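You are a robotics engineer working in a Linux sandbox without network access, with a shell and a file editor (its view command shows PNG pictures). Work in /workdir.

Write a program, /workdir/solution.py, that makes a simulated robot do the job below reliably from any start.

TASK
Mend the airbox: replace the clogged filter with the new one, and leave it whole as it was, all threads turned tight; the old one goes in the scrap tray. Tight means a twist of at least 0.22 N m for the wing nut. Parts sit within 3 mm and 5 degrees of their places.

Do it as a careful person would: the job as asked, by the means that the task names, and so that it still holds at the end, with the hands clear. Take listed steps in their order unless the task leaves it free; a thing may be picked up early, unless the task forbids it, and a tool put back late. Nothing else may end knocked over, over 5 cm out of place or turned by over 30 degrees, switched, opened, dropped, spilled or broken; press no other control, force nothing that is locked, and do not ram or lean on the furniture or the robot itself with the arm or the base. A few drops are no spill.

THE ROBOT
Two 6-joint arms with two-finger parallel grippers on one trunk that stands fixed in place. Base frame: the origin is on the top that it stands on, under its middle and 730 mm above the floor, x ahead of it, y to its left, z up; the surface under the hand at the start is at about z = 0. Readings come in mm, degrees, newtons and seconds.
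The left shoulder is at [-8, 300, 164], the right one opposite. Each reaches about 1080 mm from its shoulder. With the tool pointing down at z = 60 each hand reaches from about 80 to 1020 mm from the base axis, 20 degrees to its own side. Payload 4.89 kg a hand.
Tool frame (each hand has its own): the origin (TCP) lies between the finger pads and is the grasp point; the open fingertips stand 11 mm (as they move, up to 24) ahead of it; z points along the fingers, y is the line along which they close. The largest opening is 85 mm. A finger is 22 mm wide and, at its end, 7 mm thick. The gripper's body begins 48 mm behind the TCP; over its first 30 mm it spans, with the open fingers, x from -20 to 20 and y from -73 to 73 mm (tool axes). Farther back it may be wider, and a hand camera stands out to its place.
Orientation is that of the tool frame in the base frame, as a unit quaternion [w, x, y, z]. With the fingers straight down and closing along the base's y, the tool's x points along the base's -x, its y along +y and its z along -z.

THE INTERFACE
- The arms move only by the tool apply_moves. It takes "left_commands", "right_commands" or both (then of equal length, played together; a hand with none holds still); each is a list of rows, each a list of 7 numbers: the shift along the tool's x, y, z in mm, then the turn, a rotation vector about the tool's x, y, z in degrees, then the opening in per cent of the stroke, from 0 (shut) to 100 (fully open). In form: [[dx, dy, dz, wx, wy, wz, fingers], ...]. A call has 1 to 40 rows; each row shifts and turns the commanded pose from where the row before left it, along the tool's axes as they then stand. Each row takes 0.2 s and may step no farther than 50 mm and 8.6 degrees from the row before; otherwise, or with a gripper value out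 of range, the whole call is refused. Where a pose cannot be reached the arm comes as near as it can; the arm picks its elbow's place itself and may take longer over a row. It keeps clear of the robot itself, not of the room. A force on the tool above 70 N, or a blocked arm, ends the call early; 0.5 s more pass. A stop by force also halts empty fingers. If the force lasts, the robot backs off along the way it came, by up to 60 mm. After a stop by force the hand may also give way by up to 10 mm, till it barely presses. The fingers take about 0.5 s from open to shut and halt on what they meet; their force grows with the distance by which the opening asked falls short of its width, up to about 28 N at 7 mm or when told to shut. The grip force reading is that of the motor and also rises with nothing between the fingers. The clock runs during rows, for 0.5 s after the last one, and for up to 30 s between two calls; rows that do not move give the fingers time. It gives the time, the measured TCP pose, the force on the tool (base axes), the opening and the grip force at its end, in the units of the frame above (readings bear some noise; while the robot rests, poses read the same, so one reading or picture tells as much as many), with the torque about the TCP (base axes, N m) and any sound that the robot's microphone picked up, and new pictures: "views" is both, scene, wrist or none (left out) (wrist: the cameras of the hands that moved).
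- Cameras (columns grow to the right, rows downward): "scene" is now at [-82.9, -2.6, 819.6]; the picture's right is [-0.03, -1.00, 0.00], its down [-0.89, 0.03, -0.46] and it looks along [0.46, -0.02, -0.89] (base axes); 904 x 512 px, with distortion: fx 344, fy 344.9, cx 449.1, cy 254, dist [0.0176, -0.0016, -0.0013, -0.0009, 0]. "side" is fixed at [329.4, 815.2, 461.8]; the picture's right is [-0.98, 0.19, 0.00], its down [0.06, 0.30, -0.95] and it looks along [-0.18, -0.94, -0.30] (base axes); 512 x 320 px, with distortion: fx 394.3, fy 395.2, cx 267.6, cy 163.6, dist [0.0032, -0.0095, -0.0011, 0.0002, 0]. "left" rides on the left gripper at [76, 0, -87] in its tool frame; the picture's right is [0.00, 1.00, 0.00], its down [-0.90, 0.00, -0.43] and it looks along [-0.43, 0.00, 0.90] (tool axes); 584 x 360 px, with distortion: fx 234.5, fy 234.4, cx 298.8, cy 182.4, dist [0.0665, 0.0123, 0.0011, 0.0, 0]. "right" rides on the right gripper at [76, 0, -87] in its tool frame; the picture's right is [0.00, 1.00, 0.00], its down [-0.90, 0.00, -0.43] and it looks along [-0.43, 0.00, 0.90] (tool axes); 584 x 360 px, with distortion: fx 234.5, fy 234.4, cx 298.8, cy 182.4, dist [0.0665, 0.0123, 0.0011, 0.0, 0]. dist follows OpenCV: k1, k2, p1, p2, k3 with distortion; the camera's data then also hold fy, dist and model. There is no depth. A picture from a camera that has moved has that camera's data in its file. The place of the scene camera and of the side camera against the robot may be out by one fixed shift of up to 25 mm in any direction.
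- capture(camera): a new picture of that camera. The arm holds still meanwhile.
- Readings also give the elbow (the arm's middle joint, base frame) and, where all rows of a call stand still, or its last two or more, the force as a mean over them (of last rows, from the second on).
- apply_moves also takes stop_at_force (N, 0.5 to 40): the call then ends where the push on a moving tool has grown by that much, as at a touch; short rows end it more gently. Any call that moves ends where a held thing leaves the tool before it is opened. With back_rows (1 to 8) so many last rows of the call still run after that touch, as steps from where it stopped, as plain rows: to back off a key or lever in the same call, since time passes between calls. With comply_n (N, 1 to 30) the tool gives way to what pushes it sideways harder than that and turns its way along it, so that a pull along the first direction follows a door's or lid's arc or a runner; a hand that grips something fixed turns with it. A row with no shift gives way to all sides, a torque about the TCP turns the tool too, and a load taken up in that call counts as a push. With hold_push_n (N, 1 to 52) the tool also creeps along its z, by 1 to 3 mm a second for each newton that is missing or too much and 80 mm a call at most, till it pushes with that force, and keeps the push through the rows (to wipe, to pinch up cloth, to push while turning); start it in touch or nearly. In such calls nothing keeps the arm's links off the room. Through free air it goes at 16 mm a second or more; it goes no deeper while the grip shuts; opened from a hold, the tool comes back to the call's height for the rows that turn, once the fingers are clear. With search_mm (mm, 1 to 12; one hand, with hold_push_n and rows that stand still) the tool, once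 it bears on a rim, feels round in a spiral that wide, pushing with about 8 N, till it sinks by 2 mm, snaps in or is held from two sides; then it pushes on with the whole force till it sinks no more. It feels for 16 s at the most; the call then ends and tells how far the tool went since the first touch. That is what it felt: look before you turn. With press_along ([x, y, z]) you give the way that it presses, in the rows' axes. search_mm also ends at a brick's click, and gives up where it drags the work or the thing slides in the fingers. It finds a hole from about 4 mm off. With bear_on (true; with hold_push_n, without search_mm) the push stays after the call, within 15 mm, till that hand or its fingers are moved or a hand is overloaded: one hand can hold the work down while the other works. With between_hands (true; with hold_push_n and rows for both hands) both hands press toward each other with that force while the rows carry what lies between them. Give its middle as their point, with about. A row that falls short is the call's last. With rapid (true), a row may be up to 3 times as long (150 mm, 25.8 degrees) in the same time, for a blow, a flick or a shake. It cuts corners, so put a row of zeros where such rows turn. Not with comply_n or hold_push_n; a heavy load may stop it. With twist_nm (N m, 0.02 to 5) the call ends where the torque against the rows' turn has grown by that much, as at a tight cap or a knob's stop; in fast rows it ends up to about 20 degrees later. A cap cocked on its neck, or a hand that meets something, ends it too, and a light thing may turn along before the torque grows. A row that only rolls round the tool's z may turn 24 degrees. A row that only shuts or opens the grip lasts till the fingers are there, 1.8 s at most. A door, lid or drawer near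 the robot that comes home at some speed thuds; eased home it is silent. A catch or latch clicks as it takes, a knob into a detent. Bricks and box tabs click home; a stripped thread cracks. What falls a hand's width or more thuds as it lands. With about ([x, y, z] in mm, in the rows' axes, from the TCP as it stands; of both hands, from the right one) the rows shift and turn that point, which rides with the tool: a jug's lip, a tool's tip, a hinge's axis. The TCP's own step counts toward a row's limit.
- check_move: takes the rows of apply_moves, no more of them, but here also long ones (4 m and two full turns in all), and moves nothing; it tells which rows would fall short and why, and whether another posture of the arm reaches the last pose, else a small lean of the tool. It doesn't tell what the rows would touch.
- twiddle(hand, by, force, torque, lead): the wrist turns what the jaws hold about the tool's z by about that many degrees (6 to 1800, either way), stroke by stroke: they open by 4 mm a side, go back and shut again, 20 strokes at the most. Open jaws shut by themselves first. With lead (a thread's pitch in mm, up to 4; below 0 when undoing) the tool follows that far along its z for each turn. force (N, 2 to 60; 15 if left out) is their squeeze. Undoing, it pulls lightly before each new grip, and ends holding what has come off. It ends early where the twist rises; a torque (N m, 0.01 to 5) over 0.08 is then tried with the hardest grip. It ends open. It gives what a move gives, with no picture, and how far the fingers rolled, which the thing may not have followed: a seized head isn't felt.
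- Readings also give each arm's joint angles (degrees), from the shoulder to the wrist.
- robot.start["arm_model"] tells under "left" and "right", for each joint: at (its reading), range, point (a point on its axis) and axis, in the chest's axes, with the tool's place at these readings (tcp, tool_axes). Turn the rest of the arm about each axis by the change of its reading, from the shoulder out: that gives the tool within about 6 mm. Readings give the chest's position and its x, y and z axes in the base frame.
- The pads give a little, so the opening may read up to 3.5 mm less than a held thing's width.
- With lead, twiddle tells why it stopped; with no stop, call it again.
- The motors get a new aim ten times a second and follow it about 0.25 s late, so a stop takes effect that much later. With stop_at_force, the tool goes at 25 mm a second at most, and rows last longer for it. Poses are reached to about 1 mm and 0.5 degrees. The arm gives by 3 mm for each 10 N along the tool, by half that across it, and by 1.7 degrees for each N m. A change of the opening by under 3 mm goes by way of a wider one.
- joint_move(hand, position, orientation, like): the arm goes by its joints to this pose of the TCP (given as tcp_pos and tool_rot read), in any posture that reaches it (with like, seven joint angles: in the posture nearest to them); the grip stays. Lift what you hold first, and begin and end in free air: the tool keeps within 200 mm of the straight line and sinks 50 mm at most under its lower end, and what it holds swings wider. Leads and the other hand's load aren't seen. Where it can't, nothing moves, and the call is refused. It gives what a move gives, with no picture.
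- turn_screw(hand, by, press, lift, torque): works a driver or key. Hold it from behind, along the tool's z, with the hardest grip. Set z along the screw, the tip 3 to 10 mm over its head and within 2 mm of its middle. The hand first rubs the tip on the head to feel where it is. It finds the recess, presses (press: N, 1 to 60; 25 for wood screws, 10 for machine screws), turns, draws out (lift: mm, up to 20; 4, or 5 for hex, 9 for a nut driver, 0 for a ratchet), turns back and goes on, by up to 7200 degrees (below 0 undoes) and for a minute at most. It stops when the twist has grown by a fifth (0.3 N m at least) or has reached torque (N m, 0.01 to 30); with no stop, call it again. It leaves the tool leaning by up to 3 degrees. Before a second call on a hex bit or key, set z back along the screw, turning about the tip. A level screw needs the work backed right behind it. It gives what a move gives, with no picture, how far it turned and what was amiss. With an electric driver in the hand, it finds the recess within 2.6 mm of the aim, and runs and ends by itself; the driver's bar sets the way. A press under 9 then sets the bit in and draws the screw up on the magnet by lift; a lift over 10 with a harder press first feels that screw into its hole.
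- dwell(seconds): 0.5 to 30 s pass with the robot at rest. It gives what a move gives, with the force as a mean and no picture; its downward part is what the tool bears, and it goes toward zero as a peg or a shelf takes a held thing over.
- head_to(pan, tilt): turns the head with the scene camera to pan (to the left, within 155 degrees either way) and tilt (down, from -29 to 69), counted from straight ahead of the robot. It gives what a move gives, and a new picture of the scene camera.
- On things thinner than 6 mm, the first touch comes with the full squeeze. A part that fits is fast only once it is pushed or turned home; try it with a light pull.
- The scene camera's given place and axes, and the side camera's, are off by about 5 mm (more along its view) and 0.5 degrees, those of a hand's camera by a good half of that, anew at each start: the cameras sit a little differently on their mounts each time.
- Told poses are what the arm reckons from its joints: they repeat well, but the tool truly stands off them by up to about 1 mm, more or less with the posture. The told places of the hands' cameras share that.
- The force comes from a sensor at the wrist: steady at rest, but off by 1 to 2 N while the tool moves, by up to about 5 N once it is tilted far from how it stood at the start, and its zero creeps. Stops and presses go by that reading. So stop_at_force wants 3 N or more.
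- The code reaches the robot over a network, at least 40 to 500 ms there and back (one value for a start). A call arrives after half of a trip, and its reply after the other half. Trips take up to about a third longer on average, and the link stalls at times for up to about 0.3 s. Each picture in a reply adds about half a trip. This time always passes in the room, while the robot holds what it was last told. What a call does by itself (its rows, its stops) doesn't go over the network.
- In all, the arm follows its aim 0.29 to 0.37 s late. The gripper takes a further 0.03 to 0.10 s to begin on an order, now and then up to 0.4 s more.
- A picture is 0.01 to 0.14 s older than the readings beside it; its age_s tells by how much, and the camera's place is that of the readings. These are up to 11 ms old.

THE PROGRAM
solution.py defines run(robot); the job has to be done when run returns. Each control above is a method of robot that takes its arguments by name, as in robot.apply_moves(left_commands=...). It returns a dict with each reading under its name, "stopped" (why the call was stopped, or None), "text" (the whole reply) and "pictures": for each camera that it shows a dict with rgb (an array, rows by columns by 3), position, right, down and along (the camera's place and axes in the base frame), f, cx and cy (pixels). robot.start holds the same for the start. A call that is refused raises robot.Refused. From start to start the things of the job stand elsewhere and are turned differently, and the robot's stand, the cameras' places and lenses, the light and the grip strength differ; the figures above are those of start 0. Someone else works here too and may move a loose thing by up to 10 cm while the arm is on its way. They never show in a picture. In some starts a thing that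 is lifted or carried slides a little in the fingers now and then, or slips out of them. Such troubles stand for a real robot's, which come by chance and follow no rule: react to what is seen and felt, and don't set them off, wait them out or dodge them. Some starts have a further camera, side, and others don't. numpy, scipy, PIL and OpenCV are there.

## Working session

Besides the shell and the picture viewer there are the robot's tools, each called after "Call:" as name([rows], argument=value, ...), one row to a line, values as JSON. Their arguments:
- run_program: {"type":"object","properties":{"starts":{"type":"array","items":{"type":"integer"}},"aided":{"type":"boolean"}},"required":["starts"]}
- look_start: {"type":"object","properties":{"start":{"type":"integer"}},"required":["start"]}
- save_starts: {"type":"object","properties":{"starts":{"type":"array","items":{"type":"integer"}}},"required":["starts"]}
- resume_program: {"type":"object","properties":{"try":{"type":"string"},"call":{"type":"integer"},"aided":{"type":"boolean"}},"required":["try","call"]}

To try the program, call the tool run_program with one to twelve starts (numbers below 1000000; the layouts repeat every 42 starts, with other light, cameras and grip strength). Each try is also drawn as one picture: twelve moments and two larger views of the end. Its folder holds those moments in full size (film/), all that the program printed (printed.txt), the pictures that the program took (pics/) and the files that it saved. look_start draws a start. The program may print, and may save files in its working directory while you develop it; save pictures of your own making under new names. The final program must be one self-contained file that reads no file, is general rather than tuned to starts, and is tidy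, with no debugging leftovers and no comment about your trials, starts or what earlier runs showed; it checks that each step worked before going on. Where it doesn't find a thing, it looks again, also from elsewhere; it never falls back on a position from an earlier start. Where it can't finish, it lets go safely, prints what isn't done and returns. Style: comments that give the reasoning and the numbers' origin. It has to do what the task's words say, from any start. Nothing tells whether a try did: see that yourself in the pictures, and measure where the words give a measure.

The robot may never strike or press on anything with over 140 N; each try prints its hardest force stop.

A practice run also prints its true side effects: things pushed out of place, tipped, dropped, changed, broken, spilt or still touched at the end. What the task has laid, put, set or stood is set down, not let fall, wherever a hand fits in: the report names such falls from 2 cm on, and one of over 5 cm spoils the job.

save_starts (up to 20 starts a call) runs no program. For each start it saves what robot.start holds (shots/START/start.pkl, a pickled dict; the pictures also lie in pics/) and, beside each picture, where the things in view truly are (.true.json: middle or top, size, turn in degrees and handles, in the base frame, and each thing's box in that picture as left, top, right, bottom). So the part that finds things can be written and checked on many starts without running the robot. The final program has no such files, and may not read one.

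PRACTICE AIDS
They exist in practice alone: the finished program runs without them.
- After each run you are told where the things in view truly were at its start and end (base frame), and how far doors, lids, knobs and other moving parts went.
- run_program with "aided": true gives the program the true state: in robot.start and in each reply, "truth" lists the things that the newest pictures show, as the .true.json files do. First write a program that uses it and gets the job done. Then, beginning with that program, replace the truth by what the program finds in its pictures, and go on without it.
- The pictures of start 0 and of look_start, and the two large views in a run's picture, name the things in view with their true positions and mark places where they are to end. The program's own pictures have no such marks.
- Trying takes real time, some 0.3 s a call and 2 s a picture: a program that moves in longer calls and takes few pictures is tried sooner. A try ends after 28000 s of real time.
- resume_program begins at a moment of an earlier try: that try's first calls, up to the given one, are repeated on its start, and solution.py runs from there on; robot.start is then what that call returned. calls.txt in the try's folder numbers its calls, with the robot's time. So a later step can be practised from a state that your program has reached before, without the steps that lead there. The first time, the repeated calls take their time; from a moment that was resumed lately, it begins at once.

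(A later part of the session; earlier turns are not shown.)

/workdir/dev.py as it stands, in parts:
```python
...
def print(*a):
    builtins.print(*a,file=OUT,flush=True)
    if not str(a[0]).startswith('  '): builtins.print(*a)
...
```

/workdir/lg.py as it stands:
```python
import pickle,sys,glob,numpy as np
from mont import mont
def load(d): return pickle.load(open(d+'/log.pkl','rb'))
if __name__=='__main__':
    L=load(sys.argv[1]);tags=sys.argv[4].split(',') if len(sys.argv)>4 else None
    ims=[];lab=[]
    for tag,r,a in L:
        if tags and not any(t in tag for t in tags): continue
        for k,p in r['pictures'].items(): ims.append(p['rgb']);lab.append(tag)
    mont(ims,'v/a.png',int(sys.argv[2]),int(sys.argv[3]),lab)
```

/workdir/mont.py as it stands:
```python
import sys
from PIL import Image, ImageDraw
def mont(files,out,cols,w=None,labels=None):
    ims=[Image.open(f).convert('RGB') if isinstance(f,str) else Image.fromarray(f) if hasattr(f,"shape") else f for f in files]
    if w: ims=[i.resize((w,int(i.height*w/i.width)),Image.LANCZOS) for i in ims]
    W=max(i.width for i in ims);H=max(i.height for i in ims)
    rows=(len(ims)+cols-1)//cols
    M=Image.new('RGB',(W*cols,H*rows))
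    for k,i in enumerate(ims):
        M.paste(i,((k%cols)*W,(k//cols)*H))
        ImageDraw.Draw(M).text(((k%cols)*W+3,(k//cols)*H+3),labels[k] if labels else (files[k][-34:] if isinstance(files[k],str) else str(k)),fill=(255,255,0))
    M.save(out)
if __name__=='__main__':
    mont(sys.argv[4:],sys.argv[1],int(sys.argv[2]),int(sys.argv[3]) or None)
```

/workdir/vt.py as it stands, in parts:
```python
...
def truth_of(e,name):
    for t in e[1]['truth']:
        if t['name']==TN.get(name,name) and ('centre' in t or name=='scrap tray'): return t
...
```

View /workdir/v/a.png

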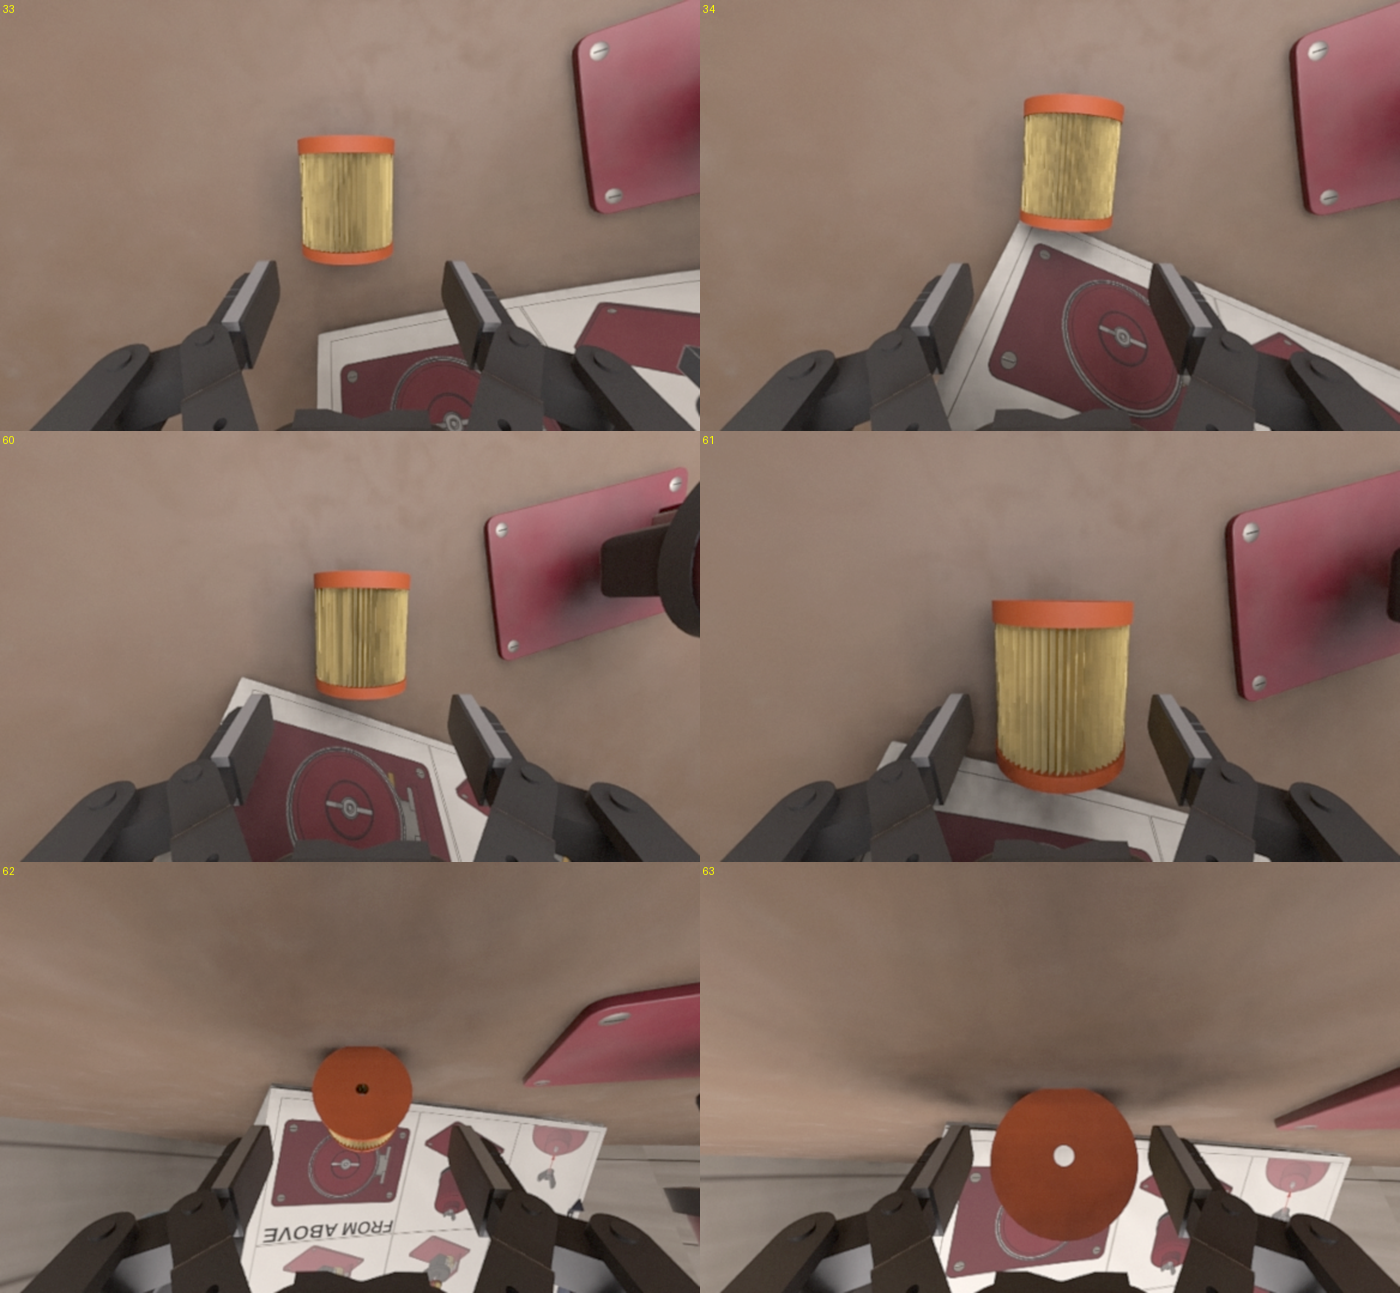

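```bash
cd /workdir && grep -v "make_way\|find_standing\|^   stop" runs/035_start7/out.txt | cut -c1-165 | sed -n '/DROPPED.*172.7/,/RESTORED/p;/DROPPED.*260.5/,/RESTORED/p'; python3 - <<'E'
from vt import *
L=load('runs/035_start7')
ks=[k for k,e in enumerate(L) if 'look_twice' not in e[0] and k>10]
for k in ks:
    n=truth_of(L[k],'new filter');print(k,L[k][0][:30],n and n['centre'],end=' | ')
E
```

```text
DROPPED new filter found [172.7 -75.3  35.8]/y174/t98
   146.2 #17 find_again new filter . False -> (0.76, [174.3 -76.2  35.8]/y174/t98) 
   151.6 #18 find_again new filter . False -> (0.50, [171.7 -78.7  35.8]/y177/t98) 
   157.0 #19 find_again new filter . False -> (0.77, [174.6 -76.7  35.8]/y175/t98) 
   160.4 #20 find_again new filter . False -> (0.79, [174.4 -76.6  35.8]/y175/t98) 
   169.2 #21 find_again new filter . False -> (0.47, [171.6 -78.5  35.8]/y177/t98) 
   174.4 #22 find_again new filter . False -> (0.68, [174.5 -76.7  35.8]/y175/t98) 
   177.9 #23 find_again new filter . False -> (0.40, [173.2 -76.2  35.8]/y175/t98) 
   183.3 #24 find_again new filter . False -> (0.45, [172.4 -78.1  35.8]/y176/t98) 
   188.6 #25 find_again new filter . False -> (0.77, [173.9 -76.2  35.8]/y175/t98) 
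   195.7 #26 find_again new filter . False -> (0.51, [170.5 -78.4  35.8]/y176/t98) 
   200.3 #26 close_on new filter (., 56.00, 36.00, 9.00) -> None @[227.8 -80.7  31.5]/y-13/t139 w53.6 r-153 F[-0.3 -1.1  0.8] T-0.12
   202.2 #26 lift new filter -> None @[228.1 -80.8  45.8]/y-13/t139 w53.6 r-153 F[ 0.3 -0.9 -2.1] T-0.08
   202.2 #27 in_hand new filter . [-46.2  -0.   30.6]/y-28/t120 -> (0.36, [-47.5   0.   35.9]/y-27/t122) 
   202.2 #27 take new filter -> None @[228.1 -80.8  45.8]/y-13/t139 w53.6 r-153 F[ 0.3 -0.9 -2.1] T-0.08
   211.9 #27 carry new filter [275.9  22.    0. ]/y0/t0 35.00 -> True @[270.4  23.1  93.7]/y-15/t122 w52.7 r-148 F[ 1.1  1.4 -0.7] T-0.19
   211.9 #28 in_hand new filter . [-47.5   0.   35.9]/y-27/t122 -> (0.31, [-43.5   0.   52. ]/y-22/t131) 
   220.5 #28 stand new filter [275.9  22.    0. ]/y0/t0 -> RAISED @[265.3  25.   56.2]/y-15/t131 w52.7 r-145 F[ 0.6  1.2 -0.3] T-0.16
new filter: nothing is under it
   223.8 #28 lift new filter -> None @[265.5  24.9 107.5]/y-15/t131 w52.7 r-145 F[ 0.3  1.5 -1.9] T-0.21
   225.8 #28 carry new filter [275.9  22.    0. ]/y0/t0 35.00 -> True @[265.5  24.8  99.8]/y-15/t131 w52.7 r-145 F[ 0.8  1.  -0.8] T-0.17
   225.8 #29 in_hand new filter . [-43.5   0.   52. ]/y-22/t131 -> (0.34, [-44.2   0.   53.1]/y-22/t131) 
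   234.5 #29 stand new filter [275.9  22.    0. ]/y0/t0 -> RAISED @[266.   24.7  56. ]/y-15/t131 w52.7 r-145 F[ 0.6  0.8 -0.8] T-0.12
   241.8 #29 let_go new filter -> [265.3  24.8  53.1] @[224.7  35.3  89.6]/y-16/t131 w74.9 r-139 F[ 1.5  1.2 -1. ] T-0.2
   256.5 #31 find_fallen new filter . . [ 130.4 -100.2  164. ] -> (1.74, [296.3   7.3  28.5]/y-104/t89) 
   269.7 #33 find_fallen new filter . . [ 130.4 -100.2  164. ] -> (2.86, [296.3   7.5  27.1]/y-104/t90) 
   269.7 #33 look_closely new filter [296.3   7.3  28.5]/y-104/t89 -> True @[264.   14.8 116.8]/y44/t180 w85.1 r-90 F[-0.3  0.1 -0.4] T0.01
   269.7 #33 search new filter [265.3  24.8  53.1] -> None @[264.   14.8 116.8]/y44/t180 w85.1 r-90 F[-0.3  0.1 -0.4] T0.01
   278.2 #34 find_again new filter . False -> (0.80, [294.8   8.2  27.1]/y167/t90) 
   283.9 #35 find_again new filter . False -> (0.45, [296.7   8.5  27.1]/y168/t90) 
   295.3 #35 close_on new filter (., 56.00, 36.00, 9.00) -> None @[242.8  21.2  30.4]/y175/t147 w53.6 r40 F[ 0.8  1.1 -0.3] T-0.13
   297.0 #35 lift new filter -> None @[242.7  21.2  46.3]/y175/t147 w53.6 r40 F[ 0.1  1.2 -1.2] T-0.13
   297.0 #36 in_hand new filter . [-46.2   0.   30.4]/y28/t120 -> (0.55, [-46.9   0.   32.5]/y28/t120) 
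   297.0 #36 take new filter -> None @[242.7  21.2  46.3]/y175/t147 w53.6 r40 F[ 0.1  1.2 -1.2] T-0.13
   304.1 #36 carry new filter [275.9  22.    0. ]/y-120/t0 35.00 -> True @[277.1  26.8  91.7]/y-105/t120 w53.6 r82 F[0.3 0.7 0.1] T-0.07
   304.1 #37 in_hand new filter . [-46.9   0.   32.5]/y28/t120 -> (0.49, [-46.5   0.   42.8]/y24/t127) 
   316.0 #37 stand new filter [275.9  22.    0. ]/y-120/t0 -> None @[288.6  70.3  92.7]/y-105/t127 w76.3 r74 F[ 0.4 -0.1 -0.2] T-0.11
   316.0 #38 find_again new filter . False -> (0.77, [278.3  29.5   0. ]/y-120/t0) 
RESTORED new filter [278.3  29.5   0. ]/y-120/t0 calls 52
DROPPED new filter found [260.5  69.9  64.8]/y90/t179
   594.8 #70 find_again new filter . False -> (0.84, [260.6  69.8  64.8]/y-91/t179) 
   598.4 #71 find_again new filter . False -> (0.58, [260.3  69.6  64.8]/y-95/t179) 
   605.5 #72 find_again new filter . False -> (0.10, [260.8  70.   64.8]/y-88/t179) 
   605.5 #72 take new filter -> RAISED @[264.1  55.6  28.5]/y106/t119 w79.9 r-11 F[-0.2 -2.3  0.1] T-0.07
new filter: it is no longer there
   612.2 #72 let_go new filter -> [260.6  69.8  64.8] @[276.2   9.9  55.6]/y105/t120 w84.8 r-10 F[-0.4 -1.8 -0.5] T-0.09
   627.2 #74 find_fallen new filter . . [ 130.4 -100.2  164. ] -> (1.23, [259.7  69.6   1.5]/y30/t1) 
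   640.6 #76 find_fallen new filter . . [ 130.4 -100.2  164. ] -> (1.23, [260.2  69.9  65.6]/y-34/t179) 
   640.6 #76 look_closely new filter [259.7  69.6   1.5]/y30/t1 -> True @[260.1  69.  121.8]/y49/t180 w84.8 r-90 F[-0.4 -0.3  0.4] T-0.04
   640.6 #76 search new filter [260.6  69.8  64.8] -> None @[260.1  69.  121.8]/y49/t180 w84.8 r-90 F[-0.4 -0.3  0.4] T-0.04
   647.8 #77 find_again new filter . False -> (0.79, [260.6  68.9  65.6]/y94/t179) 
   654.9 #78 find_again new filter . False -> (0.04, [260.9  69.5  65.6]/y93/t179) 
   654.9 #78 take new filter -> RAISED @[264.6  55.3  29.5]/y105/t121 w79.9 r-12 F[-0.7 -2.1  0.5] T-0.12
new filter: it is no longer there
   661.4 #78 let_go new filter -> [260.2  69.9  65.6] @[276.5   9.9  58.7]/y105/t121 w84.8 r-11 F[-0.8 -1.8 -0.1] T-0.13
   676.4 #80 find_fallen new filter . . [ 130.4 -100.2  164. ] -> (1.48, [259.9  68.1   0.8]/y23/t2) 
   689.6 #82 find_fallen new filter . . [ 130.4 -100.2  164. ] -> (1.03, [260.3  69.8  65.1]/y-20/t179) 
   689.6 #82 look_closely new filter [259.9  68.1   0.8]/y23/t2 -> True @[260.6  68.9 121.6]/y49/t180 w84.8 r-90 F[ 0.1 -0.3  0.2] T-0.01
   689.6 #82 search new filter [260.2  69.9  65.6] -> None @[260.6  68.9 121.6]/y49/t180 w84.8 r-90 F[ 0.1 -0.3  0.2] T-0.01
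   696.8 #83 find_again new filter . False -> (0.67, [261.   69.1  65.1]/y94/t179) 
   705.6 #84 find_again new filter . False -> (0.47, [260.9  69.8  65.1]/y97/t179) 
   710.5 #84 close_on new filter (., 56.00, 36.00, 9.00) -> None @[263.7  55.3  29.3]/y104/t120 w52.0 r-12 F[-0.4 -2.5  0.7] T-0.1
   712.2 #84 lift new filter -> None @[263.8  55.3  44.7]/y104/t120 w52.0 r-12 F[-0.3 -2.  -0.7] T-0.1
   712.2 #85 in_hand new filter . [38.3  0.  -5.3]/y28/t60 -> (0.05, [38.8  0.  -2.9]/y28/t59) 
   712.2 #85 take new filter -> None @[263.8  55.3  44.7]/y104/t120 w52.0 r-12 F[-0.3 -2.  -0.7] T-0.1
   720.4 #85 carry new filter [252.6  45.3  28. ]/y45/t90 35.00 -> True @[278.2  19.8  77.8]/y135/t150 w52.0 r-0 F[ 0.2  0.9 -0.9] T-0.1
   720.4 #86 in_hand new filter . [38.3  0.  -5.3]/y28/t60 -> (0.40, [38.7  0.  -2.7]/y28/t60) 
   731.6 #86 stand new filter [252.6  45.3  28. ]/y45/t90 -> None @[257.8  39.9  92.5]/y135/t150 w74.0 r-0 F[ 0.7  0.3 -0.5] T-0.1
   731.6 #87 find_again new filter . False -> (0.75, [302.    5.3  28. ]/y-135/t90) 
   735.3 #88 find_again new filter . False -> (0.68, [301.3   6.   28. ]/y-135/t90) 
   741.1 #89 find_again new filter . False -> (0.35, [301.9   4.8  28. ]/y-136/t90) 
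   752.7 #89 close_on new filter (., 56.00, 36.00, 9.00) -> None @[262.3  43.9  31.5]/y127/t147 w53.6 r0 F[0.2 0.9 0.2] T-0.1
   754.5 #89 lift new filter -> None @[262.3  44.1  46.1]/y127/t147 w53.6 r0 F[ 0.4  0.7 -1.2] T-0.11
   754.5 #90 in_hand new filter . [-46.4  -0.   30.5]/y-49/t120 -> (0.38, [-45.3   0.   41.4]/y-44/t127) 
   754.5 #90 take new filter -> None @[262.3  44.1  46.1]/y127/t147 w53.6 r0 F[ 0.4  0.7 -1.2] T-0.11
   761.3 #90 carry new filter [275.9  22.    0. ]/y150/t0 35.00 -> True @[279.2  17.   95.4]/y120/t127 w53.3 r-6 F[-0.7 -1.9 -0.3] T-0.16
   761.3 #91 in_hand new filter . [-45.3   0.   41.4]/y-44/t127 -> (0.28, [-45.    0.   43.9]/y-43/t128) 
   772.8 #91 stand new filter [275.9  22.    0. ]/y150/t0 -> None @[300.9 -21.1  93.3]/y120/t127 w75.2 r-6 F[-0.7 -1.7  0.1] T-0.14
   772.8 #92 find_again new filter . False -> (0.77, [279.4  15.8   0. ]/y150/t0) 
RESTORED new filter [279.4  15.8   0. ]/y150/t0 calls 49
11 has_moved new filter/take new  [289.0, -202.0, 33.0] | 12 regard new filter/take new fil [289.0, -202.0, 72.0] | 17 has_moved new filter/take new  [205.0, -79.0, 30.0] | 18 has_moved new filter/take new  [205.0, -79.0, 30.0] | 19 has_moved new filter/take new  [205.0, -79.0, 30.0] | 20 has_moved new filter/take new  [205.0, -79.0, 30.0] | 21 has_moved new filter/take new  [205.0, -79.0, 30.0] | 22 has_moved new filter/take new  [205.0, -79.0, 30.0] | 23 has_moved new filter/take new  [205.0, -79.0, 30.0] | 24 has_moved new filter/take new  [205.0, -79.0, 30.0] | 25 has_moved new filter/take new  [205.0, -79.0, 30.0] | 26 has_moved new filter/take new  [205.0, -79.0, 30.0] | 27 regard new filter/take new fil [204.0, -79.0, 44.0] | 28 regard new filter/stand new fi [298.0, 16.0, 87.0] | 29 regard new filter/stand new fi [291.0, 18.0, 89.0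] | 34 has_moved new filter/take new  [264.0, 16.0, 27.0] | 35 has_moved new filter/take new  [264.0, 16.0, 27.0] | 36 regard new filter/take new fil [265.0, 15.0, 42.0] | 37 regard new filter/stand new fi [276.0, 23.0, 69.0] | 38 has_moved new filter/set_aside None | 39 has_moved new filter/take new  None | 40 has_moved new filter/take new  None | 41 regard new filter/take new fil [278.0, 30.0, 73.0] | 46 has_moved new filter/take new  [149.0, -245.0, 33.0] | 47 has_moved new filter/take new  [149.0, -245.0, 33.0] | 48 regard new filter/take new fil [149.0, -245.0, 71.0] | 49 regard new filter/stand new fi [275.0, 23.0, 68.0] | 50 has_moved new filter/set_aside [276.0, 23.0, 33.0] | 51 has_moved new filter/take new  [276.0, 23.0, 33.0] | 52 has_moved new filter/take new  [276.0, 23.0, 33.0] | 53 regard new filter/take new fil [276.0, 23.0, 72.0] | 58 has_moved new filter/take new  [309.0, -11.0, 33.0] | 59 has_moved new filter/take new  [309.0, -11.0, 33.0] | 60 regard new filter/take new fil [309.0, -11.0, 72.0] | 61 regard new filter/stand new fi [275.0, 23.0, 70.0] | 62 has_moved new filter/set_aside [276.0, 22.0, 33.0] | 63 has_moved new filter/take new  [276.0, 22.0, 33.0] | 64 has_moved new filter/take new  [276.0, 22.0, 33.0] | 65 regard new filter/take new fil [275.0, 23.0, 73.0] | 70 has_moved new filter/take new  [260.0, 70.0, 33.0] | 71 has_moved new filter/take new  [260.0, 70.0, 33.0] | 72 has_moved new filter/take new  [260.0, 70.0, 33.0] | 77 has_moved new filter/take new  [260.0, 70.0, 33.0] | 78 has_moved new filter/take new  [260.0, 70.0, 33.0] | 83 has_moved new filter/take new  [260.0, 70.0, 33.0] | 84 has_moved new filter/take new  [260.0, 70.0, 33.0] | 85 regard new filter/take new fil [260.0, 71.0, 49.0] | 86 regard new filter/stand new fi [275.0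, 23.0, 61.0] | 87 has_moved new filter/set_aside [280.0, 28.0, 27.0] | 88 has_moved new filter/take new  [280.0, 28.0, 27.0] | 89 has_moved new filter/take new  [280.0, 28.0, 27.0] | 90 regard new filter/take new fil [280.0, 28.0, 42.0] | 91 regard new filter/stand new fi [278.0, 19.0, 71.0] | 92 has_moved new filter/set_aside [280.0, 16.0, 33.0] | 
```

```bash
cd /workdir && python3 - <<'E'
from vt import *
L=load('runs/035_start7')
ks=(18,27,28,36,37,72,85,91,87)
mont([np.uint8(255*(L[k][1]['pictures']['left']['rgb']/255.)**.7) for k in ks],'v/a.png',3,584,[str(k) for k in ks])
E
```

```text
(no output)
```

View /workdir/v/a.png

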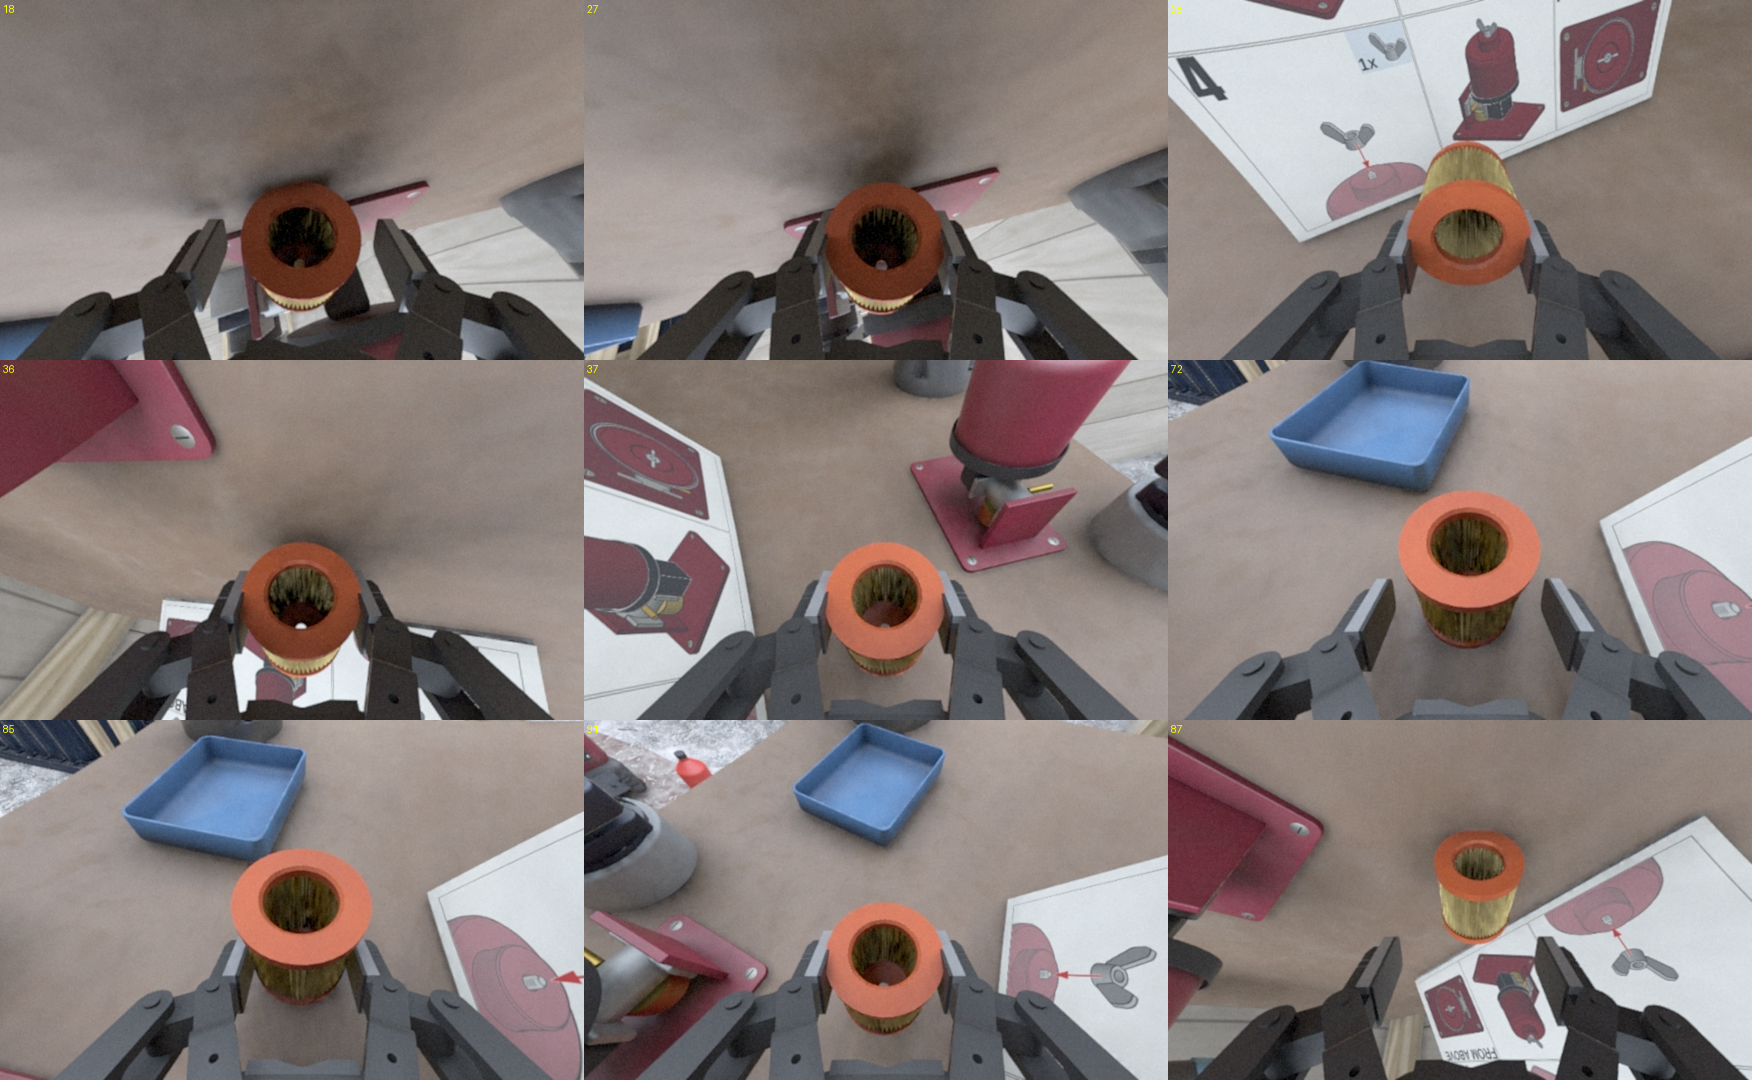

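```bash
cd /workdir && ls && wc -l src/*
```

```text
aided.py
build.py
build0.py
cams.py
crop.py
dev.py
dev_drop.py
devlib.py
e1.py
e2.py
e3.py
e4.py
e5.py
e6.py
e7.py
e8.py
e9.py
ed.py
lf.py
lg.py
mont.py
ortho.py
pics
plan.py
runs
s1.py
sh.py
shots
solution.py
src
src_034
start0
t1.py
t10.py
t11.py
t12.py
t13.py
t14.py
t15.py
t16.py
t17.py
t18.py
t19.py
t2.py
t20.py
t21.py
t22.py
t23.py
t24.py
t25.py
t26.py
t27.py
t28.py
t3.py
t30.py
t31.py
t32.py
t33.py
t4.py
t5.py
t6.py
t7.py
t8.py
t9.py
tbl.py
truth_eyes.py
v
vt.py
x1.py
   39 src/a_head.py
  209 src/b_geom.py
  213 src/c_arm.py
  104 src/d0_shapes.py
   52 src/d_parts.py
  340 src/e_eyes.py
  556 src/f_job.py
 1513 total
```

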